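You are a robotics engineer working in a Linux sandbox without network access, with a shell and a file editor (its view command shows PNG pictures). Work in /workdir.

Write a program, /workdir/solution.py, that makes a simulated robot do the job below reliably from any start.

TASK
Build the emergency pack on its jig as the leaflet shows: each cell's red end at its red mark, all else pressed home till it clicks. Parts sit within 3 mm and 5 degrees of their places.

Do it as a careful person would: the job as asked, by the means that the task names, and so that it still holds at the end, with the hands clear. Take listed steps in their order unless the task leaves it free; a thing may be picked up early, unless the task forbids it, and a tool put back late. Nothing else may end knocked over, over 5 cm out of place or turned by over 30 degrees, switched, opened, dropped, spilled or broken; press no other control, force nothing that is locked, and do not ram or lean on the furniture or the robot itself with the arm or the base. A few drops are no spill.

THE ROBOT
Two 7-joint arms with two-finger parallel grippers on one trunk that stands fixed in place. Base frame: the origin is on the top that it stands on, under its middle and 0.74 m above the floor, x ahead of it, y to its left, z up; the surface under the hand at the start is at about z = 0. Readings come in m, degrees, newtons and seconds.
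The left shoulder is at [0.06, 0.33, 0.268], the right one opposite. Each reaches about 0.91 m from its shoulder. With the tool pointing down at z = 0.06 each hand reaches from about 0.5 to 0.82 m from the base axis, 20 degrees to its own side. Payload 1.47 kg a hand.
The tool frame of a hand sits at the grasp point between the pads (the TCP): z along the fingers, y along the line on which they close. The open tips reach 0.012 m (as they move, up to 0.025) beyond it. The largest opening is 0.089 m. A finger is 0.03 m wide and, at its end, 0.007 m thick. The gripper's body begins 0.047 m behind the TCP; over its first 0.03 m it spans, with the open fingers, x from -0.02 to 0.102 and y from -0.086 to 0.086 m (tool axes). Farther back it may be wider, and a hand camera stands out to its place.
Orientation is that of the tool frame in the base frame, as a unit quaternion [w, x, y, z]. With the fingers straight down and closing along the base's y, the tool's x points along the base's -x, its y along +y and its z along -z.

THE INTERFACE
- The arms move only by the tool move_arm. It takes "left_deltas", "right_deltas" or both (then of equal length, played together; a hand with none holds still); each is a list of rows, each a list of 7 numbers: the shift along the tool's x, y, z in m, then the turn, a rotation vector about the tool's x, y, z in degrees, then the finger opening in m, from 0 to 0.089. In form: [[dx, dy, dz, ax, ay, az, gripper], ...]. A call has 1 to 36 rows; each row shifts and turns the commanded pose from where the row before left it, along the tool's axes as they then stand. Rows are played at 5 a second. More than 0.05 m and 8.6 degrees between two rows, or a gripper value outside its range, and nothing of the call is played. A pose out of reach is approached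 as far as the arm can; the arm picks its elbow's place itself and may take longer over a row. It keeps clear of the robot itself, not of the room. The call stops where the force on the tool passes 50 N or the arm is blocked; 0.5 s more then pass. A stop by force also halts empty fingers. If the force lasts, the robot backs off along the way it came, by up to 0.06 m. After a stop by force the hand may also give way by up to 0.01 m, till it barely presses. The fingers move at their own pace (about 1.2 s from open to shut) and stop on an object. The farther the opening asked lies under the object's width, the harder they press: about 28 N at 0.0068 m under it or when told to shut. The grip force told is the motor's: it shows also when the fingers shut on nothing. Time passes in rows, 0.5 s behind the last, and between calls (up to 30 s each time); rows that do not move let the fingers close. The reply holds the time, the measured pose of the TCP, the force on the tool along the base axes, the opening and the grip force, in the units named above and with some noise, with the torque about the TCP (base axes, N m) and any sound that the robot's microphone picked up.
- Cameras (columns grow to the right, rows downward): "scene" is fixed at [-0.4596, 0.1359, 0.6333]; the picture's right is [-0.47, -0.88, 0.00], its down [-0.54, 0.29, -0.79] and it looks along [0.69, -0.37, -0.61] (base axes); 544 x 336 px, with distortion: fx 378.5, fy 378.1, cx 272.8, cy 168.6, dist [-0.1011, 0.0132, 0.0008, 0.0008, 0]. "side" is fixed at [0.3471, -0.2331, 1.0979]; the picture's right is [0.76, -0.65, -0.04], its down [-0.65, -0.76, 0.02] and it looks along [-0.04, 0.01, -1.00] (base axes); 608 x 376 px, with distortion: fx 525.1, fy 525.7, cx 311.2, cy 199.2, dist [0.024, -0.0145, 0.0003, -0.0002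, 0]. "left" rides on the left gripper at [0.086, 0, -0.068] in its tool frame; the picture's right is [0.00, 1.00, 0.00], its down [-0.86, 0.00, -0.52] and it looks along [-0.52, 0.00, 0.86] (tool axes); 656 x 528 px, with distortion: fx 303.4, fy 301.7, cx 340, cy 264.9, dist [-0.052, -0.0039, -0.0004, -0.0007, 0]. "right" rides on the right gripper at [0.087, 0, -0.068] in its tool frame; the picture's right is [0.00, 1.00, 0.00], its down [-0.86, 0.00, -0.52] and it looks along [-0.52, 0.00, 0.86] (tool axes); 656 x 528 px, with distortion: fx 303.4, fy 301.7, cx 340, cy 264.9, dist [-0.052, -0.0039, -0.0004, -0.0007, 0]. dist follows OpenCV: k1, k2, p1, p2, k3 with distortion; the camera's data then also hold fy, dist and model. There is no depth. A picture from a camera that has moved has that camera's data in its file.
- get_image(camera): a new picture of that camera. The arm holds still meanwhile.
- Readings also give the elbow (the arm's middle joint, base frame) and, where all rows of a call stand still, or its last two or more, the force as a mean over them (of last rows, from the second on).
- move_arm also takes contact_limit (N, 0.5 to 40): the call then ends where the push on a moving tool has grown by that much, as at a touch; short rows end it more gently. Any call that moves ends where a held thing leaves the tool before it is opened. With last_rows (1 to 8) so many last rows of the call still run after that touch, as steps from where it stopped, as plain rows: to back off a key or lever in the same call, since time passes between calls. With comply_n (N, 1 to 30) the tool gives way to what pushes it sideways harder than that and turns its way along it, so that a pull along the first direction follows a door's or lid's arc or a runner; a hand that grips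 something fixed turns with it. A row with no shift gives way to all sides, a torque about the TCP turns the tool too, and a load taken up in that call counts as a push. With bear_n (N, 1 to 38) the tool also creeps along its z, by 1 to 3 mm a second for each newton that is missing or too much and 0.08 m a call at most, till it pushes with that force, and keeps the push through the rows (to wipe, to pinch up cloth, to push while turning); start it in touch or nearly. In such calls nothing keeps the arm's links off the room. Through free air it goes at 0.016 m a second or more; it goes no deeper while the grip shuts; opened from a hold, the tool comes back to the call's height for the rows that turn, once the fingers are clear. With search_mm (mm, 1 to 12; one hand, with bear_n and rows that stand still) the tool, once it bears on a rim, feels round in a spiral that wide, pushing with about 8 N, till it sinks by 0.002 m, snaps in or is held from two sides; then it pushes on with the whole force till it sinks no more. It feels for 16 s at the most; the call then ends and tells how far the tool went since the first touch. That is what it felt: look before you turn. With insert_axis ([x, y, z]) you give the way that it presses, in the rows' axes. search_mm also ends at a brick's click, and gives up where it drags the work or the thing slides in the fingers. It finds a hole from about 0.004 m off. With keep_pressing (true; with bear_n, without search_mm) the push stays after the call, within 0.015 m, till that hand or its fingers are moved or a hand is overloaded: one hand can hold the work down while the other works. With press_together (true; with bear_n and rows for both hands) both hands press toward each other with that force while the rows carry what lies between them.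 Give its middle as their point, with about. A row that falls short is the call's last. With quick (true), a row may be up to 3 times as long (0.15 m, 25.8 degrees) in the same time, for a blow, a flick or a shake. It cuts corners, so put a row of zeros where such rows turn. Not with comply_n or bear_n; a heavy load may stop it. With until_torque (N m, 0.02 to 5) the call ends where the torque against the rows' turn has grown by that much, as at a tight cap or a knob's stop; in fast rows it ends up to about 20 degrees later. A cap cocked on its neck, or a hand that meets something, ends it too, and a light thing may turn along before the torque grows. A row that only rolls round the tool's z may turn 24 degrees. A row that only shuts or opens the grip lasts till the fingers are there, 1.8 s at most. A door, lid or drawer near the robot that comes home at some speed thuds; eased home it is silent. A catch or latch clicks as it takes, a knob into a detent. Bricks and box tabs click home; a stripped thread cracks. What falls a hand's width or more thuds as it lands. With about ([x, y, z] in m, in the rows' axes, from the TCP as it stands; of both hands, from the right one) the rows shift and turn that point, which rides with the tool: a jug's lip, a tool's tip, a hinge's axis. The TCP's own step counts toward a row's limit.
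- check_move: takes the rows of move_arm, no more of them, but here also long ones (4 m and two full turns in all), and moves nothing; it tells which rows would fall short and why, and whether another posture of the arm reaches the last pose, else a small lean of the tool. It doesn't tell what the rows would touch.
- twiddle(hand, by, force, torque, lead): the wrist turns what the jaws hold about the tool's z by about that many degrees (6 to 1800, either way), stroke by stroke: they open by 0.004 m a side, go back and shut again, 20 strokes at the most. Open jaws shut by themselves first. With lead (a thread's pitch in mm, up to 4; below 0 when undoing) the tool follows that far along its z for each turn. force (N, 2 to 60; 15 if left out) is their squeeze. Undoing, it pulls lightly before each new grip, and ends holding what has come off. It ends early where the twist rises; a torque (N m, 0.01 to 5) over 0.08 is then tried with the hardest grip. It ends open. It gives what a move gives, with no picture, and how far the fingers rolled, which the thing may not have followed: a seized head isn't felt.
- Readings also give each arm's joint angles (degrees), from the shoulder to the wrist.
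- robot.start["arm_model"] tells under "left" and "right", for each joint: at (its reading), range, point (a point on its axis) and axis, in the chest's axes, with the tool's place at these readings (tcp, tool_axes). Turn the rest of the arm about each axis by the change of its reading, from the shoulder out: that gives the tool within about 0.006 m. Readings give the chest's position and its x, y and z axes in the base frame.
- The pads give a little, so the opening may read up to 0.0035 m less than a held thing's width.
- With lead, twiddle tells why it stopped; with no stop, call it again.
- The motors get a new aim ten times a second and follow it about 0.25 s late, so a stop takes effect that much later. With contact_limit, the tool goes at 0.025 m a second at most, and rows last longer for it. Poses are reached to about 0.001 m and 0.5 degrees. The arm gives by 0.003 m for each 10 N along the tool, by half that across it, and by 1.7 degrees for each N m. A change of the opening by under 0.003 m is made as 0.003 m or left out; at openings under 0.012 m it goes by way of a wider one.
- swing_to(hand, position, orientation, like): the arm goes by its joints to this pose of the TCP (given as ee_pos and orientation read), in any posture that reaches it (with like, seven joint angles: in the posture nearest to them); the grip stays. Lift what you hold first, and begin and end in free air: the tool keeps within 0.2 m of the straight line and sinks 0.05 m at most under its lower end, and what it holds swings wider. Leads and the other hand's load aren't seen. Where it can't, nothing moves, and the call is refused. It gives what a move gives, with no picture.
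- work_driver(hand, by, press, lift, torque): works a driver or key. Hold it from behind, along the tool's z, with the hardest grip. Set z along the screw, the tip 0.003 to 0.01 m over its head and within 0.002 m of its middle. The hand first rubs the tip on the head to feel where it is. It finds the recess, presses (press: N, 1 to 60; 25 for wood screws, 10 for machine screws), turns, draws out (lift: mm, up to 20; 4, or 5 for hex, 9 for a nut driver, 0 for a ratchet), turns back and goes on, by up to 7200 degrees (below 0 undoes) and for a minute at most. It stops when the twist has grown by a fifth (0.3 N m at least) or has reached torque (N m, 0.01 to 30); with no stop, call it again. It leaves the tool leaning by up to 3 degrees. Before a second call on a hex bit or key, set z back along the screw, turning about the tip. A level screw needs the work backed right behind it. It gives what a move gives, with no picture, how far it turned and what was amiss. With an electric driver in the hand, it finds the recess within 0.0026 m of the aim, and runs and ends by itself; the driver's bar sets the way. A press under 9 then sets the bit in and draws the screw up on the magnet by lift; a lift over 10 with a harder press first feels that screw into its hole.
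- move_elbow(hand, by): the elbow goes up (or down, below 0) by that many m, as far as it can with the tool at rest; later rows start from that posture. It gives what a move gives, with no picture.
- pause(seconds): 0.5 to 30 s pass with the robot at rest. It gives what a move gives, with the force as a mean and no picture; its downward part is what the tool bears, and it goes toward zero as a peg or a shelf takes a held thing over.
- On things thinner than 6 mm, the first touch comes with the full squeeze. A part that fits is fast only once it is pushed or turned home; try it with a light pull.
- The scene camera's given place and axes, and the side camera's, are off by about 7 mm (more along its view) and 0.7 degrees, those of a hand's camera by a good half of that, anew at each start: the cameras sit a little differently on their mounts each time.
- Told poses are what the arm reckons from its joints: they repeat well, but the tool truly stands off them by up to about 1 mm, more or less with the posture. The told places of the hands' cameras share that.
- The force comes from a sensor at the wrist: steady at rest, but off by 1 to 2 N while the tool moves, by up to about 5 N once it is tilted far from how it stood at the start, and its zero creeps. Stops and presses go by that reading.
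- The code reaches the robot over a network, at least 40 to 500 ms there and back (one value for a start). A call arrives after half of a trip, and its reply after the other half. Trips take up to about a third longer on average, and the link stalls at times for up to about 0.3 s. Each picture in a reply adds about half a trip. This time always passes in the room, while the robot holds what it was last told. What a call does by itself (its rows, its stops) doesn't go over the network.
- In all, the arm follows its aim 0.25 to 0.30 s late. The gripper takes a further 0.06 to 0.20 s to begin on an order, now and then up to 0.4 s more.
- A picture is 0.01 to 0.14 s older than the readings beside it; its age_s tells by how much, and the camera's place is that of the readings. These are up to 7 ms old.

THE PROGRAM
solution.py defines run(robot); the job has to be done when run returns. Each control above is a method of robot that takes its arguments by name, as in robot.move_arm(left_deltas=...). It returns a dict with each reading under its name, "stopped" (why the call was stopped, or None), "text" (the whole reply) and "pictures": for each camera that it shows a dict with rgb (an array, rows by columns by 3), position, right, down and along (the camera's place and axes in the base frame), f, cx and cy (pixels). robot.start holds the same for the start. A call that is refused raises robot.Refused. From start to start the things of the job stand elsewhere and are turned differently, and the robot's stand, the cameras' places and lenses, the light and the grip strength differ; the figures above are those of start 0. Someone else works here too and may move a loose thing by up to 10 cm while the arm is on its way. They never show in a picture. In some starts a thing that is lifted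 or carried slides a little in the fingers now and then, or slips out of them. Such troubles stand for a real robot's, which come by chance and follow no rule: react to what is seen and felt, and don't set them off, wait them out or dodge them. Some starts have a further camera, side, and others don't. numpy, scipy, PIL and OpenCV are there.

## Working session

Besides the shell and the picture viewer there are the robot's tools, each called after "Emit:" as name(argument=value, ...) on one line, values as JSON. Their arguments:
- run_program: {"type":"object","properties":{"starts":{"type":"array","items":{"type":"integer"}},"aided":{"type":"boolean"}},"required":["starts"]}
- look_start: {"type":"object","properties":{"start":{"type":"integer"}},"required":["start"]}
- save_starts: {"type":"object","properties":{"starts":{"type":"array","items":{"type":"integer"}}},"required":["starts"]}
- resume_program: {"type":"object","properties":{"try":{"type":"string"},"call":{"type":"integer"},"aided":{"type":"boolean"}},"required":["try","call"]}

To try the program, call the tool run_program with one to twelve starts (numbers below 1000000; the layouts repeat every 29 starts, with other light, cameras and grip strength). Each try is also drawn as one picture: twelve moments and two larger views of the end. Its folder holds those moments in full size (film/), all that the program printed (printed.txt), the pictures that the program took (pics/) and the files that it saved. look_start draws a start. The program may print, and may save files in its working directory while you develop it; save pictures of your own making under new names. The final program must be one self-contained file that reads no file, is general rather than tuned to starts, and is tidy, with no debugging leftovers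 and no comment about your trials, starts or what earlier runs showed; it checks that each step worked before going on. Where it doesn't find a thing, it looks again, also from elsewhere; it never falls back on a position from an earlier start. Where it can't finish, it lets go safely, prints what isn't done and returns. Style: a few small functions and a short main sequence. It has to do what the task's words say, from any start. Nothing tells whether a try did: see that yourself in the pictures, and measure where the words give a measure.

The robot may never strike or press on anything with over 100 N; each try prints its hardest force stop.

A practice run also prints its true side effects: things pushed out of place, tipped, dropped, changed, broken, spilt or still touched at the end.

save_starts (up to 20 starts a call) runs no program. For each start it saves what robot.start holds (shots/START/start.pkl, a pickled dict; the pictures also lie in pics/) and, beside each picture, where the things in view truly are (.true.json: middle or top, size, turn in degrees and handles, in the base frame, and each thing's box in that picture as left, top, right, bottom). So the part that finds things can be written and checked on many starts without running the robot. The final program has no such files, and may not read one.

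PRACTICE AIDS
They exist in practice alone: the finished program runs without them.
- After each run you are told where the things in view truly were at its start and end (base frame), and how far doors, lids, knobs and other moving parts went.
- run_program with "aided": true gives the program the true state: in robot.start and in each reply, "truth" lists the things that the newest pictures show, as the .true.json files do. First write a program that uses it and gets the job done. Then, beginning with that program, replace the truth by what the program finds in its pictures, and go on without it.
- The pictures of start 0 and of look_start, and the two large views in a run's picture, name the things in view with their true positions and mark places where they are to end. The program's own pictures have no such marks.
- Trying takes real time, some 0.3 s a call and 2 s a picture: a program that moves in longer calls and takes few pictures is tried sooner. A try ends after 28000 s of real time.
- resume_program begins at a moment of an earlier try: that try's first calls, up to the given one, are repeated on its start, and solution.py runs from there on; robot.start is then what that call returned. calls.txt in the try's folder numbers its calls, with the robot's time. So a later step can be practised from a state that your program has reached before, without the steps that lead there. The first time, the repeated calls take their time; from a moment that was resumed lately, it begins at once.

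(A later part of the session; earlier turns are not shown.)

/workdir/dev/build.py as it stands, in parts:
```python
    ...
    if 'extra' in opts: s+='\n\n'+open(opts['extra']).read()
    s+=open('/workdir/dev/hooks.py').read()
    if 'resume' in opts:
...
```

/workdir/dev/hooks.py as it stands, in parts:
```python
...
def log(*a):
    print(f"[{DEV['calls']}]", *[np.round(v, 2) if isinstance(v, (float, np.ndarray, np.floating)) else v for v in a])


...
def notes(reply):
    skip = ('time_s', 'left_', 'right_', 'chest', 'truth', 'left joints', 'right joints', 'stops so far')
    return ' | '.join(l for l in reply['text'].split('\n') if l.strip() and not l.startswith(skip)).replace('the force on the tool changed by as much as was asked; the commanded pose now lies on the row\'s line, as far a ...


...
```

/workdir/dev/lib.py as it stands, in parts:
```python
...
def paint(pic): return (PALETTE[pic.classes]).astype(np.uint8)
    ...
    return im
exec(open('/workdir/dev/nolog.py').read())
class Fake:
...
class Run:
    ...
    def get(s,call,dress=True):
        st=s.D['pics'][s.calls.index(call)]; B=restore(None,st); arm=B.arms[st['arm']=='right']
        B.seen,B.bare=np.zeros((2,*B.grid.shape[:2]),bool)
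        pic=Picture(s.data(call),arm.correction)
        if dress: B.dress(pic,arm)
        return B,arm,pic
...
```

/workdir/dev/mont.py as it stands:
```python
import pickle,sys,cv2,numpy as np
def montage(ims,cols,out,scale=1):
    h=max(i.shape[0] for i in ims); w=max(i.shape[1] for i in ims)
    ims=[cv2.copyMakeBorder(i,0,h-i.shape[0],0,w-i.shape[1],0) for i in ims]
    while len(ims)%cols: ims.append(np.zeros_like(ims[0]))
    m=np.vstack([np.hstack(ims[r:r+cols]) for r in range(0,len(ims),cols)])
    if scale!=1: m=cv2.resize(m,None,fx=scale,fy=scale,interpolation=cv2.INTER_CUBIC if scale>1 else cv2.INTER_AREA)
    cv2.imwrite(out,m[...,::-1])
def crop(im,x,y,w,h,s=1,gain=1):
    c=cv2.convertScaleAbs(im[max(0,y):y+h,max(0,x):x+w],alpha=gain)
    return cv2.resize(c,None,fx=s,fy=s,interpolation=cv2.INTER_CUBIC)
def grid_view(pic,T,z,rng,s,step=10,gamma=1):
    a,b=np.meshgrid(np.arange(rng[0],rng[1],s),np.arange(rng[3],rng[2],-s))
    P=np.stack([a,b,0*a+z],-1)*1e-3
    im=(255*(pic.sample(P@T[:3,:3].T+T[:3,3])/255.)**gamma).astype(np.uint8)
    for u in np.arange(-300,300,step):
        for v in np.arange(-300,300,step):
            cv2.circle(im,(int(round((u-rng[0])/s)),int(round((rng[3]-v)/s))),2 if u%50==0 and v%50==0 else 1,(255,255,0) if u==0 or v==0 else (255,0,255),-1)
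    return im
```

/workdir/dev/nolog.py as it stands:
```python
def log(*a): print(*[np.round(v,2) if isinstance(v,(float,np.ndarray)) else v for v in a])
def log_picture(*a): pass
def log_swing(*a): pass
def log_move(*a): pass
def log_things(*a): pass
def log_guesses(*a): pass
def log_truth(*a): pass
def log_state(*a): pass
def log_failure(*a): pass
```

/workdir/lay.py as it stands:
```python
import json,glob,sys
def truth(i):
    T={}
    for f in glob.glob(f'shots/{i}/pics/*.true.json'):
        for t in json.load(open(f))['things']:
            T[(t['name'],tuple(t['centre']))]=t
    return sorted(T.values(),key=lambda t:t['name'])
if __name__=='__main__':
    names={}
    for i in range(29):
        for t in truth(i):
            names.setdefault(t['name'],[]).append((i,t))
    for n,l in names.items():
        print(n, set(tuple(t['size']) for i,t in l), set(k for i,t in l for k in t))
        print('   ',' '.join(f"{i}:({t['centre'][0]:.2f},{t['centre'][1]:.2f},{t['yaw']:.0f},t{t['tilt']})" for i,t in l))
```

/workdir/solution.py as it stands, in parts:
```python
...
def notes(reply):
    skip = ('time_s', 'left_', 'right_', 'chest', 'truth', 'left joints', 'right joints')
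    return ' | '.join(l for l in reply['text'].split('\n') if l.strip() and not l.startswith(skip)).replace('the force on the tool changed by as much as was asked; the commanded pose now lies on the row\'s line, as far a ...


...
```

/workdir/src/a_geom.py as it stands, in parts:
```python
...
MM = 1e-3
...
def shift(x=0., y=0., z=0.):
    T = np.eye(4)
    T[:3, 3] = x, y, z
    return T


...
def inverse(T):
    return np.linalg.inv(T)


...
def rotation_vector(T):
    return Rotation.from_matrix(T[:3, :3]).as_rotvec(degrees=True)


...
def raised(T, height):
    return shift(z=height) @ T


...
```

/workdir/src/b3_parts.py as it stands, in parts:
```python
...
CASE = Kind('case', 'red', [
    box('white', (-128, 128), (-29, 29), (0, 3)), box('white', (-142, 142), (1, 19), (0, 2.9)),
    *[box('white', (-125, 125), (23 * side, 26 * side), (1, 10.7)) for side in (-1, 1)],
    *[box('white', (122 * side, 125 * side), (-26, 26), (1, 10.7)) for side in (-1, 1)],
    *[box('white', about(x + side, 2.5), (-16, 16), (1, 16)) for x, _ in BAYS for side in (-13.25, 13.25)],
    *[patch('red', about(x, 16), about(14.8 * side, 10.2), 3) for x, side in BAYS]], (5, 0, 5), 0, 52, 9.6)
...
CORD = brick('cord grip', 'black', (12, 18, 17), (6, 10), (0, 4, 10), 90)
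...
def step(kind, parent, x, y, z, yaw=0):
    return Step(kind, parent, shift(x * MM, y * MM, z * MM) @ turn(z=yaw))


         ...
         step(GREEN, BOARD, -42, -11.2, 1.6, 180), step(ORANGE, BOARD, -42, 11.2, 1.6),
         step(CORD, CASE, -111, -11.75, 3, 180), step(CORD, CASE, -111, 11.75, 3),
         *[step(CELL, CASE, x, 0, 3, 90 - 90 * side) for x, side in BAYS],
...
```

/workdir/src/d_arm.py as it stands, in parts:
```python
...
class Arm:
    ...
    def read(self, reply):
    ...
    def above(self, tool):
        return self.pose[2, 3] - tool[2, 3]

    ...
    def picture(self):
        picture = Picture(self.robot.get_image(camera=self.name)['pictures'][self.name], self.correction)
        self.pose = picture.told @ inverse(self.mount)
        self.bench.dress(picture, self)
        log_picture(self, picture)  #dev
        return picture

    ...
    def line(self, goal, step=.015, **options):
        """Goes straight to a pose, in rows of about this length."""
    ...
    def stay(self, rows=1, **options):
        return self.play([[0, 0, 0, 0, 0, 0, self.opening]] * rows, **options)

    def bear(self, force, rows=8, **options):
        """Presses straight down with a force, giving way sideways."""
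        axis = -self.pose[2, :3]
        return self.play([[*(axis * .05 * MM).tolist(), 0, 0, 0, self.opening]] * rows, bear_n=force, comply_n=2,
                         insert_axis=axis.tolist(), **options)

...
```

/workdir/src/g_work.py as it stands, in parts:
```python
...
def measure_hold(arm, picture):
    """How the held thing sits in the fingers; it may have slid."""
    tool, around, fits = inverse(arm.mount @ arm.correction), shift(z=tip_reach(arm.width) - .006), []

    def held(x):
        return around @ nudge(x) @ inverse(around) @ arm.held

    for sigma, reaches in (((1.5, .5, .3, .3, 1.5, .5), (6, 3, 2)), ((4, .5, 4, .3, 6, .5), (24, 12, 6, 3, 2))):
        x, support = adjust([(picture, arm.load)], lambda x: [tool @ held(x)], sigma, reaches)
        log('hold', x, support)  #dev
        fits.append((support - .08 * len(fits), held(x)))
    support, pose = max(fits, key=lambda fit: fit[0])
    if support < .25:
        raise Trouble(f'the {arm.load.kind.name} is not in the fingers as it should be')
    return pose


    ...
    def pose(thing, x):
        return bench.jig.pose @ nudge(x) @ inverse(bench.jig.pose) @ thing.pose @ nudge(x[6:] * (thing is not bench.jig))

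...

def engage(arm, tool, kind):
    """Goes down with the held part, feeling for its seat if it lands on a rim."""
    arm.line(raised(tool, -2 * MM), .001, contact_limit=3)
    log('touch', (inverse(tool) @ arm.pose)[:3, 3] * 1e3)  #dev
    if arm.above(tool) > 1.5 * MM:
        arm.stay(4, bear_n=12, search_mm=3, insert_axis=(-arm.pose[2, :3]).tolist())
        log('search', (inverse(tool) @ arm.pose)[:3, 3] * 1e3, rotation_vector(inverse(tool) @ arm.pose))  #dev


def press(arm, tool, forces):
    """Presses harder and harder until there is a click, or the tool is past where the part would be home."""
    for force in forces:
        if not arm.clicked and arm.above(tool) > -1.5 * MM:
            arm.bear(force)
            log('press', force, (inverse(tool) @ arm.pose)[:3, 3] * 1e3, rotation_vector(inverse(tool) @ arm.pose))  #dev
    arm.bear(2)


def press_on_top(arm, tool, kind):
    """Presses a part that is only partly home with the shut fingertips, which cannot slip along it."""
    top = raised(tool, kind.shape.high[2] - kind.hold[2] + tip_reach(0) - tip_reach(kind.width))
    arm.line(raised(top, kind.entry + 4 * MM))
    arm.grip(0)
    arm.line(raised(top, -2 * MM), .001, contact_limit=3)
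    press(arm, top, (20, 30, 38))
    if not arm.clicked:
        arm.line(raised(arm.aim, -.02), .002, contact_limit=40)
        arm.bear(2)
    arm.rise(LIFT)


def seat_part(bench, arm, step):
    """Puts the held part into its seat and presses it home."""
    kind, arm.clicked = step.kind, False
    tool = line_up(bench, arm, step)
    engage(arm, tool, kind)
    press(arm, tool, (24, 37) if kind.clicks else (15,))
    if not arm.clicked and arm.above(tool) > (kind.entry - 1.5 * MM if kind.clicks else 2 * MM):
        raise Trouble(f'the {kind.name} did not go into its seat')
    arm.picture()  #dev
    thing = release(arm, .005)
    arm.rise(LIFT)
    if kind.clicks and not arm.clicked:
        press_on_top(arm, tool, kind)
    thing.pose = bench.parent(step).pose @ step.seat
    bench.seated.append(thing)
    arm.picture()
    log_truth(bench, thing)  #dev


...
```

```bash
cd /workdir; python3 - <<'E'
p='dev/nolog.py'; s=open(p).read()
s=s.replace("def log_failure=log_state(*a): pass","def log_state(*a): pass\ndef log_failure(*a): pass"); open(p,'w').write(s)
p='dev/hooks.py'; s=open(p).read()
s=s.replace("'truth', 'left joints', 'right joints')","'truth', 'left joints', 'right joints', 'stops so far')"); open(p,'w').write(s)
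E
sed 's/stops so far: 1, the hardest at 56 N//' runs/018_start15/printed.txt | grep -av "^\[[0-9]*\]     [lr] .*[0-9] *$" | cut -c1-250 | head -150
```

```text
[227] STATE 4 green terminal t 0.0 cpu 0.49
[230] things lens(487,103,1.00) cord(474,202,0.99) cell(238,-88,0.65) cord(91,-395,0.62) cord(608,-412,0.62) cord(491,281,0.92) cord(252,-120,0.59) rela(14,647,0.55) butt(176,9,1.00) cord(727,-492,0.55) lid(424,-186,0.69) cove(382,-341,0.89) cell(227
[230] guess gree:2.16/0/106 gree:1.83/0/16 gree:1.82/0/-164 gree:1.81/0/-74
[230] plan green terminal left 1.71 [0.41 0.33 0.  ]
[234] over green terminal [0.71 0.16] 0.99 [0.84]
[235] truth green lamp terminal [ 0.55 -0.8   0.5 ] yaw 106.0 106.58 tilt 90
[239] REFUSED it found no way there; nothing moved [ -7.3 -13.7  -4.  155.   22.2  39.3  78.1] [ -49.56   41.43   34.69  102.65   11.57   96.96 -146.7 ]
[244]     l 8 [-4.5  -0.01  2.18] {'contact_limit': 4} z 28.0 e [ 2.3 -0.3 -1. ] F [-1.2  1.2  0. ] w 16.0 28.2 stopped in row 8 (left hand): touch
[251] things gree(411,333,0.91)
[251] guess gree:1.69/0/-41 gree:1.66/0/140 gree:1.65/1/0 gree:1.52/0/142
[253] guess gree:1.54/0/-41 gree:1.49/1/0 gree:1.28/0/-128 gree:1.26/0/139
[257] guess gree:1.53/1/0 gree:1.27/0/142 gree:1.26/0/-38 gree:1.20/0/-128
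[257] plan green terminal left 0.32 seat
[261] over green terminal [0.27 3.12] 0.92 [0.74]
[262] truth green lamp terminal [-0.47 -0.14  0.  ] yaw 48.0 48.54 tilt 0
[268] hold [ 0.31 -0.26  0.02 -0.01 -0.01 -0.06] 0.8
[268] hold [ 0.18 -0.25  0.16 -0.01 -0.11 -0.06] 0.8
[268] parent [-0.16 -0.56 -0.09 -0.04 -0.02 -0.   -0.01 -0.65 -0.01  0.    0.    0.05] 0.71
[270] aim [ 0.58  0.59 -7.89] [ 0.   -0.01 -0.11]
[271]     l 11 [-0.   -0.02 10.4 ] {'contact_limit': 3} z 54.5 e [ 0.8  0.9 -8.9] F [0.3 0.6 0.4] w 13.2 27.5 stopped in row 4 (left hand): touch
[271] touch [ 0.81  0.87 -6.89]
[272]     l 4 [0. 0. 0.] {'bear_n': 12, 'search_mm': 3} z 53.0 e [-0.4 -2.6  1.5] F [-0.7 -0.9  0.7] w 13.2 27.7 the left tool went since the first touch: [-0.0005, 0.0022, -0.0004] | stopped in row 4 (left hand): it sank and bears again, or is held 
[272] search [ 0.38 -1.7  -5.39] [-0.88  0.72  0.47]
[273] press 24 [ 2.02 -1.25 -3.39] [-1.2   1.42  0.47]
[274]     l 8 [-0.01 -0.01  0.4 ] {'bear_n': 37} z 48.2 e [ 0.1 -0.4  2.4] F [-1.2  0.1  1.7] w 13.2 27.9 heard: snap |  | stopped in row 2 (left hand): the force on the tool passed its limit at 56 N (the readings are from after the stop); the comman
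[274] press 37 [ 2.2  -1.57 -0.59] [-1.09  1.18  0.35]
[279] truth green lamp terminal [1.44 0.43 0.4 ] yaw 85.0 84.73 tilt 1
[279] STATE 5 orange terminal t 508.8 cpu 5.11
[283] things oran(440,544,0.96)
[283] guess oran:1.80/0/71 oran:1.80/0/-109 oran:1.38/0/156 oran:1.31/1/0
[285] guess oran:2.00/0/-110 oran:1.77/0/70 oran:1.30/0/-8 oran:1.30/1/0
[285] plan orange terminal left 1.05 [0.55 0.54 0.  ]
[290] over orange terminal [0.45 0.54] 0.99 [0.66]
[291] truth orange mains terminal [-0.52  0.9   0.5 ] yaw -109.0 -109.24 tilt 90
[295] REFUSED it found no way there; nothing moved [ -30.8   -2.2    5.3  145.3  -22.5   28.1 -115.6] [-25.33  31.84   0.24 151.03  -3.83 -66.93  -0.35]
[295] REFUSED it found no way there; nothing moved [ -30.8   -2.2    5.3  145.3  -22.5   28.1 -115.6] [-28.07  14.82   2.77 148.17 -13.16 -19.42 -57.97]
[301]     l 8 [-4.5  -0.    2.19] {'contact_limit': 4} z 27.6 e [ 1.7  0.4 -1.1] F [0.1 0.5 2.1] w 18.8 27.4  | stopped in row 8 (left hand): touch
[308] things oran(549,537,0.95)
[308] guess oran:1.82/1/0 oran:1.38/0/112 oran:1.31/0/-159 oran:1.29/-1/-69
[308] plan orange terminal left 0.01 seat
[312] over orange terminal [0.36 0.34] 1.0 [0.88]
[313] truth orange mains terminal [0.15 0.24 0.  ] yaw -159.0 21.44 tilt 0
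[318] hold [ 0.43  0.19 -0.02 -0.02 -0.1   0.03] 0.64
[318] hold [ 2.02 -0.58 -1.16 -0.01 -1.35 -0.01] 0.76
[318] parent [-0.28 -0.45 -0.07 -0.06 -0.05 -0.   -0.55  0.91 -0.03  0.    0.   -0.25] 0.84
[320] aim [-0.07  0.35 -8.1 ] [ 0.05 -0.04  0.23]
[321]     l 11 [-0.22 -0.02 10.4 ] {'contact_limit': 3} z 54.6 e [  0.3   0.2 -10.1] F [0.3 0.4 0.3] w 12.8 27.7  | stopped in row 3 (left hand): touch
[321] touch [ 0.22  0.22 -8.09]
[322]     l 4 [0. 0. 0.] {'bear_n': 12, 'search_mm': 3} z 49.1 e [-0.1 -1.5  5.5] F [ 0.6 -0.2  0.8] w 12.8 27.7 the left tool went since the first touch: [-0.001, 0.002, -0.0054] | heard: snap |  | stopped in row 4 (left hand): it sank and bears aga
[322] search [ 0.15 -1.3  -2.6 ] [-1.87  0.62  0.1 ]
[327] truth orange mains terminal [-0.86  0.49  1.4 ] yaw 84.0 -95.27 tilt 3
[327] STATE 6 cord grip t 601.0 cpu 7.95
[331] things cord(474,203,1.01) butt(230,-205,0.62)
[331] guess cord:1.80/0/65 cord:1.54/0/-115 cord:1.39/0/-25 cord:1.38/0/155
[331] plan cord grip left 1.86 [0.62 0.51 0.  ]
[334] over cord grip [0.54 0.19] 0.86 [0.85]
[335] truth cord grip [ 0.1  -1.04 -0.  ] yaw 65.0 65.17 tilt 90
[343]     l 8 [-4.49 -0.01  2.19] {'contact_limit': 4} z 27.6 e [ 2.   0.2 -1.5] F [-0.8  1.1  0.6] w 18.0 27.3  | stopped in row 8 (left hand): touch
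[351] things cord(615,519,1.01)
[351] guess cord:1.27/1/0 cord:1.24/0/-83 cord:1.19/0/7 cord:1.16/0/-173
[354] guess cord:1.41/1/0 cord:1.22/0/-173 cord:1.16/0/7 cord:1.06/0/126
[354] plan cord grip left 0.52 seat
[358] over cord grip [0.79 0.11] 0.56 [0.9]
[359] truth cord grip [-0.51 -0.64  0.5 ] yaw 96.0 96.21 tilt 0
[366] hold [ 0.01 -0.09  0.06  0.   -0.2  -0.01] 0.95
[366] hold [ 5.93 -0.84 -5.66  0.06  3.87 -0.18] 0.69
[366] parent [ 0.15 -0.29  0.25  0.09 -0.07  0.04 -0.29 -0.89  0.04  0.    0.    0.2 ] 0.78
[368] aim [ 0.08 -0.37 -9.02] [0.1  0.07 0.11]
[369]     l 11 [-0.07 -0.04 10.4 ] {'contact_limit': 3} z 51.0 e [ 1.2 -0.1 -5. ] F [1.3 0.2 0.5] w 12.0 28.0  | stopped in row 8 (left hand): touch
[369] touch [ 1.16 -0.09 -3.01]
[370]     l 4 [0. 0. 0.] {'bear_n': 12, 'search_mm': 3} z 50.4 e [0.3 1.9 0.6] F [0.3 1.  1.6] w 12.0 27.9 the left tool went since the first touch: [0.0003, -0.0015, 0.0002] |  | stopped in row 4 (left hand): it sank and bears again, or is held from
[370] search [ 1.42  1.79 -2.4 ] [ 0.79 -0.08 -0.34]
[371]     l 8 [-0.   0.   0.4] {'bear_n': 24} z 48.9 e [ 0.3 -0.6  1.1] F [-2.7  1.1 24.1] w 12.0 27.9 heard: snap | 
[371] press 24 [ 1.76  1.15 -0.9 ] [ 0.35  0.4  -0.23]
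[376] truth cord grip [-0.49 -0.51  1.5 ] yaw 85.0 84.73 tilt 0
[376] STATE 7 cord grip t 695.3 cpu 11.27
[380] things cord(492,284,1.00)
[380] guess cord:1.73/0/-13 cord:1.71/0/167 cord:1.48/0/74 cord:1.24/0/169
[384] guess cord:1.88/0/-13 cord:1.59/0/167 cord:1.46/0/76 cord:1.14/0/-104
[384] plan cord grip left 0.9 [0.46 0.32 0.01]
[389] over cord grip [1.08 0.12] 0.82 [0.92]
[390] truth cord grip [-0.2  -0.34 -0.  ] yaw -13.0 -12.72 tilt 90
[396]     l 8 [-0.01 -0.02  5.  ] {'contact_limit': 4} z 26.0 e [ 0.1 -0.1 -1.9] F [0.4 0.2 0.1] w 16.8 28.0  | stopped in row 8 (left hand): touch
[402] things cord(450,329,1.03)
[402] guess cord:1.78/0/145 cord:1.64/0/-35 cord:1.33/1/0 cord:1.31/0/-126
[404] guess cord:1.94/0/145 cord:1.65/0/-35 cord:1.35/0/-125 cord:1.15/0/55
[404] plan cord grip left 1.2 [0.42 0.34 0.  ]
[408] over cord grip [0.88 0.34] 0.95 [0.89]
[409] truth cord grip [ 0.39 -0.48 -0.  ] yaw 145.0 144.47 tilt 90
[413] REFUSED it found no way there; nothing moved [ -2.3 -11.   -1.  155.5  22.2  25.4 121.7] [ -58.2    32.38   31.99  115.88   26.72   85.   -145.92]
[418]     l 8 [-4.49  0.02  2.2 ] {'contact_limit': 4} z 28.1 e [ 2.1 -0.2 -1.2] F [-1.2  1.8  0.1] w 18.0 27.7  | stopped in row 8 (left hand): touch
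[426] things cord(424,347,1.03)
[426] guess cord:1.51/1/0 cord:1.42/0/-18 cord:1.42/0/163 cord:1.41/0/-108
[429] guess cord:1.63/1/0 cord:1.40/0/161 cord:1.08/0/-19 cord:1.07/-1/162
[429] plan cord grip left 0.0 seat
[432] over cord grip [0.57 0.06] 0.6 [0.93]
[433] truth cord grip [ 0.33 -0.9   0.5 ] yaw 72.0 -108.28 tilt 0
[438] hold [-0.03 -0.01 -0.   -0.   -0.01  0.01] 0.7
[438] hold [-1.48 -0.65  1.37  0.04 -0.68 -0.03] 0.85
[438] parent [ 0.06  0.02  0.49  0.06  0.05  0.02  0.48 -0.97  0.04  0.    0.    0.28] 0.81
[440] aim [-0.46  0.   -7.68] [ 0.   -0.16  0.13]
[441]     l 11 [-0.15  0.01 10.4 ] {'contact_limit': 3} z 49.4 e [-0.1  0.3 -2.2] F [0.2 0.4 0.3] w 12.0 28.0  | stopped in row 11 (left hand): touch
[441] touch [-0.15  0.27 -0.17]
[442]     l 8 [-0.   0.   0.4] {'bear_n': 24} z 48.2 e [0.9 0.2 0.8] F [-3.3  0.4 25.2] w 12.0 28.1 heard: snap | 
[442] press 24 [0.76 0.49 1.04] [-0.02 -0.5   0.13]
[447] truth cord grip [ 0.11 -1.35  1.5 ] yaw 85.0 -95.27 tilt 0
[447] STATE 8 cell t 836.8 cpu 17.03
[452] things butt(240,-190,0.54)
[454] things cell(224,-189,0.56) butt(244,-141,0.50)
[456] things cell(229,-142,0.54)
[459] things cell(227,-185,0.67) cell(231,-137,0.65)
[459] plan cell left 0.0 seat
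[464] over cell [0.49 0.31] 0.71 [0.79]
[465] truth yellow cell [ 0.56 -1.07  0.05] yaw -95.0 -94.92 tilt 9
[471] hold [ 0.31  0.55  0.19 -0.07  0.14  0.14] 0.75
[471] hold [ 0.1   0.53  0.4  -0.07  0.69  0.12] 0.75
[471] parent [-0.15  0.33  0.09 -0.01  0.1  -0.07  0.25 -0.18  0.05  0.    0.   -0.06] 0.84
[473] aim [ -0.35   0.03 -14.78] [-0.15  0.16 -0.34]
[474]     l 18 [ 0.    0.05 17.  ] {'contact_limit': 3} z 48.7 e [-0.3 -0.4 -4.9] F [ 1.3  0.  -1.5] w 42.8 27.6  | stopped in row 16 (left hand): touch
[474] touch [-0.29 -0.44 -2.88]
[475]     l 4 [0. 0. 0.] {'bear_n': 12, 'search_mm': 3} z 45.9 e [-0.9 -1.6  2.8] F [-0.3  1.   0.1] w 42.8 27.3 the left tool went since the first touch: [0.0012, 0.0015, -0.0011] |  | stopped in row 4 (left hand): it sank and bears again, or is hel
[475] search [-1.15 -2.06 -0.08] [-0.05  0.56 -0.99]
[476] press 15 [-1.25 -2.05  0.02] [-0.19  0.9  -0.99]
[481] truth yellow cell [1.13 0.21 0.5 ] yaw -94.0 -95.27 tilt 10
[481] STATE 9 cell t 898.9 cpu 19.54
[485] things cell(232,-137,0.80) cell(238,-86,0.64)
[485] plan cell left 0.21 seat
[488] over cell [0.66 0.53] 0.66 [0.66]
[489] truth yellow cell [ 0.08 -1.24  0.05] yaw -95.0 -95.54 tilt 9
[495] hold [ 0.75  0.22  0.17 -0.06 -0.   -0.05] 0.73
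[495] hold [ 0.23  0.13  0.83 -0.07 -0.6   0.01] 0.75
[495] parent [-0.21 -0.26 -0.23  0.02 -0.1   0.01 -0.58 -0.3  -0.02  0.    0.   -0.06] 0.88
[497] aim [  0.05  -0.39 -14.78] [-0.04  0.15 -0.02]
[498]     l 18 [ 0.02  0.04 17.  ] {'contact_limit': 3} z 48.8 e [-0.1 -0.1 -5.2] F [ 0.  -0.1 -0.3] w 42.8 27.4  | stopped in row 16 (left hand): touch
[498] touch [-0.11 -0.05 -3.18]
[499]     l 4 [0. 0. 0.] {'bear_n': 12, 'search_mm': 3} z 46.3 e [-2.3  0.2  2.5] F [-0.8  0.9  0.5] w 42.8 27.5 the left tool went since the first touch: [-0.0004, -0.0017, -0.0014] |  | stopped in row 4 (left hand): it sank and bears again, or is h
[499] search [-2.4   0.17 -0.68] [0.22 0.54 0.14]
[500] press 15 [-2.26  0.55 -0.68] [ 0.05  0.22 -0.02]
[505] truth yellow cell [-1.68  0.31  1.5 ] yaw 85.0 84.73 tilt 24
[505] STATE 10 cell t 949.3 cpu 20.72
[509] things cell(235,-91,0.75)
[509] plan cell left 0.06 seat
[514] over cell [3.77 0.29] 0.6 [0.95]
[516] over cell [0.14 0.18] 0.59 [0.87]
[517] truth yellow cell [ 0.2  -2.45  3.55] yaw -95.0 -95.17 tilt 9
[523] hold [ 0.32  0.   -0.06 -0.03 -0.01  0.12] 0.56
[523] hold [ 2.45  0.27 -2.4  -0.06 -0.15  0.17] 0.73
[523] parent [-0.53  0.59 -0.31  0.02  0.   -0.18 -1.27  0.29  0.02  0.    0.   -0.21] 0.75
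[525] hold [ 0.06 -0.    0.04 -0.05 -0.14  0.09] 0.74
[525] hold [ 0.   -0.01  0.14 -0.09  1.38  0.2 ] 0.74
```

```bash
cd /workdir; python3 - <<'E'
p='src/g_work.py'; s=open(p).read()
s=s.replace("fits.append((support - .08 * len(fits), held(x)))","fits.append((support - .2 * len(fits), held(x)))")
a=s.index("def engage("); b=s.index("def press_on_top(")
s=s[:a]+'''def press(arm, tool, forces):
    """Presses harder and harder until there is a click, or the tool is past where the part would be home."""
    for force in forces:
        if not arm.clicked and arm.above(tool) > -2 * MM:
            arm.bear(force)
            log('press', force, (inverse(tool) @ arm.pose)[:3, 3] * 1e3, rotation_vector(inverse(tool) @ arm.pose))  #dev


def engage(arm, tool, kind):
    """Goes down with the held part, feeling for its seat if it lands on a rim."""
    arm.line(raised(tool, -2 * MM), .001, contact_limit=3)
    touch = arm.pose
    log('touch', (inverse(tool) @ arm.pose)[:3, 3] * 1e3)  #dev
    arm.picture()  #dev
    press(arm, tool, (10, 17) if kind.clicks else (10,))
    if not arm.clicked and arm.above(touch) > -1.5 * MM and arm.above(tool) > 1.5 * MM:
        arm.bear(2)
        arm.stay(4, bear_n=12, search_mm=4, insert_axis=(-arm.pose[2, :3]).tolist())
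        log('search', (inverse(tool) @ arm.pose)[:3, 3] * 1e3, rotation_vector(inverse(tool) @ arm.pose))  #dev
        aside = (arm.pose - tool)[:2, 3]
        arm.line(shift(*aside * max(0, 1 - MM / np.linalg.norm(aside)), arm.above(tool)) @ tool)


'''+s[b:]
s=s.replace("""    press(arm, top, (20, 30, 38))
    if not arm.clicked:
        arm.line(raised(arm.aim, -.02), .002, contact_limit=40)
        arm.bear(2)
""","""    press(arm, top, (12, 20, 26, 32, 38))
    if not arm.clicked:
        arm.line(raised(arm.aim, -.004), .001, contact_limit=8)
    arm.bear(2)
""")
s=s.replace("""    press(arm, tool, (24, 37) if kind.clicks else (15,))
""","""    press(arm, tool, (24, 30, 36) if kind.clicks else ())
    arm.bear(18)
    log('home', (inverse(tool) @ arm.pose)[:3, 3] * 1e3, rotation_vector(inverse(tool) @ arm.pose))  #dev
    arm.bear(2)
""")
open(p,'w').write(s)
p='src/b3_parts.py'; s=open(p).read()
s=s.replace("step(CORD, CASE, -111, -11.75, 3, 180), step(CORD, CASE, -111, 11.75, 3)","step(CORD, CASE, -111, -11.75, 4, 180), step(CORD, CASE, -111, 11.75, 4)")
open(p,'w').write(s)
E
python3 dev/build.py resume=018:571 maxfail=2
```

```text
1730 lines
```

Emit:
resume_program(try="018_start15", call=571, aided=true)

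```text
start 15: the program ran to its end; ended at 1354 s after 133 calls; force stops 0; side effects: none; picture: runs/019_start15/film.png
truly, at the start (base frame, m): white pack case middle [0.228, 0.219, 0.008], turned 64.0 degrees; charger board middle [0.416, 0.363, 0.01], turned -123.0 degrees; yellow cell middle [0.237, -0.09, 0.015], turned -95.0 degrees; yellow cell middle [0.232, -0.138, 0.015], turned -95.0 degrees; yellow cell middle [0.228, -0.186, 0.015], turned -95.0 degrees; blue relay middle [0.439, 0.502, 0.009], turned 10.0 degrees; red fuse middle [0.439, 0.063, 0.006], turned 175.0 degrees; orange mains terminal middle [0.439, 0.545, 0.007], turned -109.0 degrees; green lamp terminal middle [0.322, 0.422, 0.007], turned -143.0 degrees; cord grip middle [0.475, 0.203, 0.006], turned 65.0 degrees; cord grip middle [0.491, 0.284, 0.006], turned -13.0 degrees; long pack lid middle [0.425, -0.186, 0.015], turned -76.0 degrees; grey terminal cover middle [0.383, -0.341, 0.015], turned -139.0 degrees; red test button middle [0.174, 0.003, 0.007], turned -29.0 degrees; green charge lens middle [0.488, 0.103, 0.007], turned -65.0 degrees; emergency pack leaflet middle [0.622, 0.142, 0.133], turned -95.0 degrees
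truly, at the end (base frame, m): white pack case middle [0.365, 0.109, 0.018], turned -95.0 degrees; charger board middle [0.368, 0.15, 0.026], turned -95.0 degrees; yellow cell middle [0.355, 0.008, 0.026], turned -95.0 degrees; yellow cell middle [0.357, 0.041, 0.026], turned 84.0 degrees; yellow cell middle [0.363, 0.075, 0.025], turned -95.0 degrees; blue relay middle [0.379, 0.154, 0.027], turned 85.0 degrees; red fuse middle [0.356, 0.156, 0.026], turned 84.0 degrees; orange mains terminal middle [0.383, 0.191, 0.028], turned 83.0 degrees; green lamp terminal middle [0.361, 0.193, 0.026], turned 85.0 degrees; cord grip middle [0.363, 0.221, 0.023], turned 85.0 degrees; cord grip middle [0.387, 0.218, 0.023], turned 85.0 degrees; long pack lid middle [0.362, 0.077, 0.029], turned -95.0 degrees; grey terminal cover middle [0.374, 0.206, 0.029], turned -95.0 degrees; red test button middle [0.368, 0.147, 0.047], turned -77.0 degrees; green charge lens middle [0.365, 0.112, 0.047], turned -168.0 degrees
aw -168.0 -95.27 tilt 0
[675] STATE 14 button t 1303.3 cpu 6.58
[676]     r 1 [0. 0. 0.]  z 102.9 e [-1.9 -0.9  2. ] F [ 0.5 -0.1 -0.4] w 88.8 0.0 
[679] things butt(175,4,0.97)
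[679] guess butt:1.91/1/0 butt:1.60/0/8 butt:1.56/0/-173 butt:1.55/-1/-50
[679] plan button right 0.08 seat
[680]     r 1 [0. 0. 0.]  z 49.3 e [0.  0.4 0.1] F [ 1.1 -0.7  0.2] w 28.0 0.0 
[683] over button [0.68 0.  ] 0.98 [0.94]
[684]     r 1 [ 0.    0.68 12.  ]  z 53.2 e [ 0.1 -0.2 -0.1] F [ 0.3 -0.4  0. ] w 28.0 0.1 
[684] truth red test button [-0.07 -0.87  0.1 ] yaw -29.0 -47.81 tilt 0
[685]     r 7 [ 0.  0. 24.] {'contact_limit': 6} z 28.8 e [ 0.3 -0.3  0.3] F [ 0.6 -0.1 -0.2] w 28.0 0.1 
[686]     r 1 [0. 0. 0.]  z 29.0 e [ 0.4 -0.3  0.1] F [ 0.6 -0.2 -0.2] w 15.6 28.0 
[687]     r 3 [ -0.  -0. -36.]  z 65.4 e [-0.  -0.5 -0.3] F [ 0.6 -0.2 -0.5] w 15.6 28.0 
[690] hold [-0.96  0.15  0.06  0.    0.28 -0.  ] 0.88
[690] hold [-2.54 -0.08  1.48 -0.    1.79 -0.  ] 0.97
[690] parent [ 0.19  0.42 -0.03 -0.   -0.05  0.1   0.92 -0.2   0.03  0.    0.    0.12] 0.88
[691]     r 1 [ 0.   -0.14 -0.02]  z 94.9 e [-0.3 -0.1 -0.1] F [ 0.6 -0.2 -0.4] w 15.6 27.7 
[692]     r 5 [ 0.12  0.03 17.8 ] {'contact_limit': 5} z 77.2 e [-0.2  0.3 -0.2] F [ 0.5 -0.3 -0.1] w 15.6 28.3 
[692] aim [-0.22  0.28 -8.18] [-0.21 -0.18  0.12]
[693]     r 10 [ 0.07  0.02 10.  ] {'contact_limit': 3} z 70.4 e [ 0.   0.4 -3.4] F [ 0.3 -0.3  0.8] w 15.6 28.1 stopped in row 9 (right hand): touch
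[693] touch [ 0.04  0.37 -1.38]
[695]     r 8 [0.  0.  0.4] {'bear_n': 10} z 70.0 e [ 1.   0.3 -0. ] F [ 0.2 -1.8  9.9] w 15.6 27.8 
[695] press 10 [ 1.07  0.68 -0.99] [-0.44  0.23  0.28]
[696]     r 8 [ 0.  -0.   0.4] {'bear_n': 17} z 69.8 e [-0.1  0.  -0.2] F [-0.4 -2.3 18. ] w 15.6 27.6 
[696] press 17 [ 0.97  0.69 -0.79] [-0.59  0.57  0.28]
[697]     r 8 [-0.  -0.   0.4] {'bear_n': 24} z 69.0 e [-0.4 -0.3  0.4] F [-0.5 -2.3 24.7] w 15.6 27.9 heard: snap
[697] press 24 [0.55 0.43 0.01] [-0.66  0.81  0.28]
[698]     r 8 [-0.  -0.   0.4] {'bear_n': 18} z 69.0 e [-0.  -0.1 -0.4] F [ 1.8  1.3 17.4] w 15.6 27.6 
[698] home [0.54 0.33 0.02] [-0.66  0.81  0.28]
[699]     r 8 [-0.  -0.   0.4] {'bear_n': 2} z 69.4 e [-1.1 -0.5 -0.8] F [1.8 2.6 1.2] w 15.6 27.8 
[701]     r 1 [0. 0. 0.]  z 69.2 e [-0.9  0.7  0.2] F [1.8 0.8 2. ] w 20.4 0.1 
[702]     r 3 [  0.26   0.14 -36.  ]  z 103.1 e [-1.9 -1.3  2.3] F [ 0.3 -0.2 -0.4] w 20.4 0.0 
[703] truth red test button [-0.49 -0.73  0.1 ] yaw -77.0 -95.27 tilt 0
[704] END t 1353.9 cpu 7.97
```

```bash
cd /workdir; grep -av "^\[[0-9]*\]     [lr] .*[0-9] *$" runs/019_start15/printed.txt | cut -c1-250 | head -90
```

```text
[571] STATE 11 lid t 0.0 cpu 0.83
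[575] things lens(487,103,1.00) cord(91,-395,0.62) cord(608,-412,0.62) cord(252,-120,0.59) rela(14,647,0.55) cord(727,-492,0.55) cove(382,-341,0.89) cord(221,-165,0.54) butt(176,3,0.91) lid(425,-186,0.83)
[575] plan lid left 0.0 seat
[578] over lid [0.85 0.02] 0.76 [0.63]
[579] truth long pack lid [0.13 0.72 0.  ] yaw -76.0 -76.0 tilt 0
[585] hold [-0.6  -0.66  0.57 -0.09  0.18  0.11] 0.85
[585] hold [-0.62 -0.65  0.6  -0.11  0.16  0.11] 0.85
[585] parent [-0.08  0.18  0.13 -0.01 -0.02  0.07 -0.8  -0.17 -0.    0.    0.   -0.08] 0.82
[587] aim [ 0.33 -0.21 -9.7 ] [ 0.16 -0.27 -0.17]
[588]     l 12 [ 0.02  0.03 12.  ] {'contact_limit': 3} z 47.0 e [ 0.5 -0.4 -4.1] F [0.1 0.5 0.6] w 58.0 27.6 stopped in row 10 (left hand): touch
[588] touch [ 0.52 -0.41 -2.1 ]
[590] press 10 [ 0.81 -0.54 -1.9 ] [ 0.02  0.23 -0.09]
[591] press 17 [ 0.9  -0.65 -1.8 ] [ 0.1   0.14 -0.01]
[593]     l 4 [0. 0. 0.] {'bear_n': 12, 'search_mm': 4} z 46.2 e [ 1.6 -2.3  1. ] F [-3.1  4.   7. ] w 58.0 27.7 the left tool went since the first touch: [0.0018, -0.0018, -0.0009]
[593] search [ 1.72 -1.52 -1.3 ] [0.49 1.58 0.23]
[595]     l 8 [-0.   0.   0.4] {'bear_n': 24} z 44.1 e [ 1.2 -0.1  1.7] F [-2.6  0.9 23.8] w 58.0 28.0 heard: snap
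[595] press 24 [ 2.18 -0.96  0.8 ] [ 0.22 -0.67 -0.01]
[596] home [ 2.08 -0.95  0.8 ] [ 0.21 -0.84 -0.01]
[601] truth long pack lid [-0.05 -0.03  1.  ] yaw -95.0 -95.27 tilt 0
[601] STATE 12 cover t 1169.3 cpu 2.19
[605] things 
[607] things cove(383,-341,1.01)
[609] things 
[611] things 
[616] things 
[618] things cove(382,-337,0.65)
Trying again: no cover was found.
[618] FAILURE 1
[620] things cove(383,-341,0.83)
[620] plan cover right 0.91 seat
[624] over cover [0.28 0.08] 0.57 [0.92]
[625] truth grey terminal cover [0.02 0.2  0.02] yaw -139.0 -138.74 tilt 0
[631] hold [-0.94 -0.16  0.3  -0.08  1.31  0.25] 0.86
[631] hold [-1.12 -0.17  0.5  -0.11  1.39  0.36] 0.84
[631] parent [ 0.04  0.32 -0.44  0.02  0.05  0.09  0.51 -0.1   0.01  0.    0.   -0.08] 0.89
[633] aim [ 0.14  0.26 -9.38] [ 0.03  0.19 -0.11]
[634]     r 12 [ 0.29 -0.   12.  ] {'contact_limit': 3} z 47.4 e [ 0.1  0.2 -4.5] F [ 0.3 -0.7  0. ] w 58.0 27.4 stopped in row 10 (right hand): touch
[634] touch [ 0.2   0.17 -2.48]
[636] press 10 [ 0.09 -0.02 -1.98] [-0.27  0.69 -0.11]
[637] press 17 [-0.1   0.09 -1.97] [-0.43  0.86 -0.11]
[639]     r 4 [0. 0. 0.] {'bear_n': 12, 'search_mm': 4} z 47.2 e [0.6 1.3 0. ] F [ 0.4 -0.5  0.8] w 58.0 27.5 the right tool went since the first touch: [0.0014, 0.0006, 0.0001] | stopped in row 4 (right hand): it sank and bears again, or is held fro
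[639] search [-1.37  0.51 -2.24] [0.08 1.   0.62]
[641]     r 8 [0.01 0.   0.4 ] {'bear_n': 24} z 45.7 e [-0.2 -0.   1.1] F [-0.5 -4.1 22.5] w 58.0 27.3 heard: snap
[641] press 24 [-0.66  0.15 -0.76] [-0.27  0.69  0.21]
[642] home [-0.77  0.06 -0.76] [-0.27  0.69  0.21]
[647] truth grey terminal cover [ 0.   -1.48  1.03] yaw -95.0 -95.27 tilt 0
[647] STATE 13 lens t 1255.8 cpu 5.16
[652] things lens(488,102,1.01)
[652] guess lens:1.79/1/0 lens:1.62/0/-113 lens:1.58/0/68 lens:1.57/-1/-15
[652] plan lens right 0.94 seat
[656] over lens [0.79 0.  ] 0.91 [0.89]
[657] truth green charge lens [ 0.64 -0.72  0.1 ] yaw -65.0 6.61 tilt 0
[663] hold [-0.77  0.27 -0.   -0.01 -0.01 -0.  ] 0.67
[663] hold [-1.77  0.32  1.13 -0.01  0.12 -0.  ] 0.8
[663] parent [ 0.82  0.28 -0.35  0.02 -0.02  0.08  0.42 -0.29  0.01  0.    0.   -0.01] 0.87
[665] aim [-0.12 -0.54 -8.15] [ 0.1   0.09 -0.01]
[666]     r 11 [ 0.02  0.04 10.  ] {'contact_limit': 3} z 70.2 e [ 0.1 -0.3 -3.8] F [ 0.3 -0.4  0.1] w 15.6 27.3 stopped in row 9 (right hand): touch
[666] touch [ 0.11 -0.34 -1.85]
[668] press 10 [ 0.77  0.3  -1.35] [-0.21  0.43  0.15]
[669]     r 8 [-0.   0.   0.4] {'bear_n': 17} z 69.1 e [ 0.1 -0.   0.2] F [-0.4 -1.9 17.4] w 15.6 28.0 heard: snap
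[669] press 17 [ 0.87  0.3  -0.75] [-0.21  0.43 -0.01]
[670] home [ 0.76  0.21 -0.75] [-0.36  0.6  -0.01]
[675] truth green charge lens [-0.27 -0.88  0.1 ] yaw -168.0 -95.27 tilt 0
[675] STATE 14 button t 1303.3 cpu 6.58
[679] things butt(175,4,0.97)
[679] guess butt:1.91/1/0 butt:1.60/0/8 butt:1.56/0/-173 butt:1.55/-1/-50
[679] plan button right 0.08 seat
[683] over button [0.68 0.  ] 0.98 [0.94]
[684] truth red test button [-0.07 -0.87  0.1 ] yaw -29.0 -47.81 tilt 0
[690] hold [-0.96  0.15  0.06  0.    0.28 -0.  ] 0.88
[690] hold [-2.54 -0.08  1.48 -0.    1.79 -0.  ] 0.97
[690] parent [ 0.19  0.42 -0.03 -0.   -0.05  0.1   0.92 -0.2   0.03  0.    0.    0.12] 0.88
[692] aim [-0.22  0.28 -8.18] [-0.21 -0.18  0.12]
[693]     r 10 [ 0.07  0.02 10.  ] {'contact_limit': 3} z 70.4 e [ 0.   0.4 -3.4] F [ 0.3 -0.3  0.8] w 15.6 28.1 stopped in row 9 (right hand): touch
[693] touch [ 0.04  0.37 -1.38]
[695] press 10 [ 1.07  0.68 -0.99] [-0.44  0.23  0.28]
[696] press 17 [ 0.97  0.69 -0.79] [-0.59  0.57  0.28]
[697]     r 8 [-0.  -0.   0.4] {'bear_n': 24} z 69.0 e [-0.4 -0.3  0.4] F [-0.5 -2.3 24.7] w 15.6 27.9 heard: snap
[697] press 24 [0.55 0.43 0.01] [-0.66  0.81  0.28]
[698] home [0.54 0.33 0.02] [-0.66  0.81  0.28]
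[703] truth red test button [-0.49 -0.73  0.1 ] yaw -77.0 -95.27 tilt 0
[704] END t 1353.9 cpu 7.97
```

View /workdir/runs/019_start15/film.png

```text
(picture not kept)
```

```bash
cd /workdir; ./r <<'E'
from lib import *
R=Run(19); R2=Run(18)
ims=[]
for r,c in [(R,605),(R,609),(R,611),(R,618),(R2,452),(R2,454),(R2,456),(R2,509)]:
    B,a,p=r.get(c); ims+= [p.rgb.clip(0,255).astype(np.uint8),paint(p)]
montage(ims,4,'view/a.png',.7)
E
```

```text
(no output)
```

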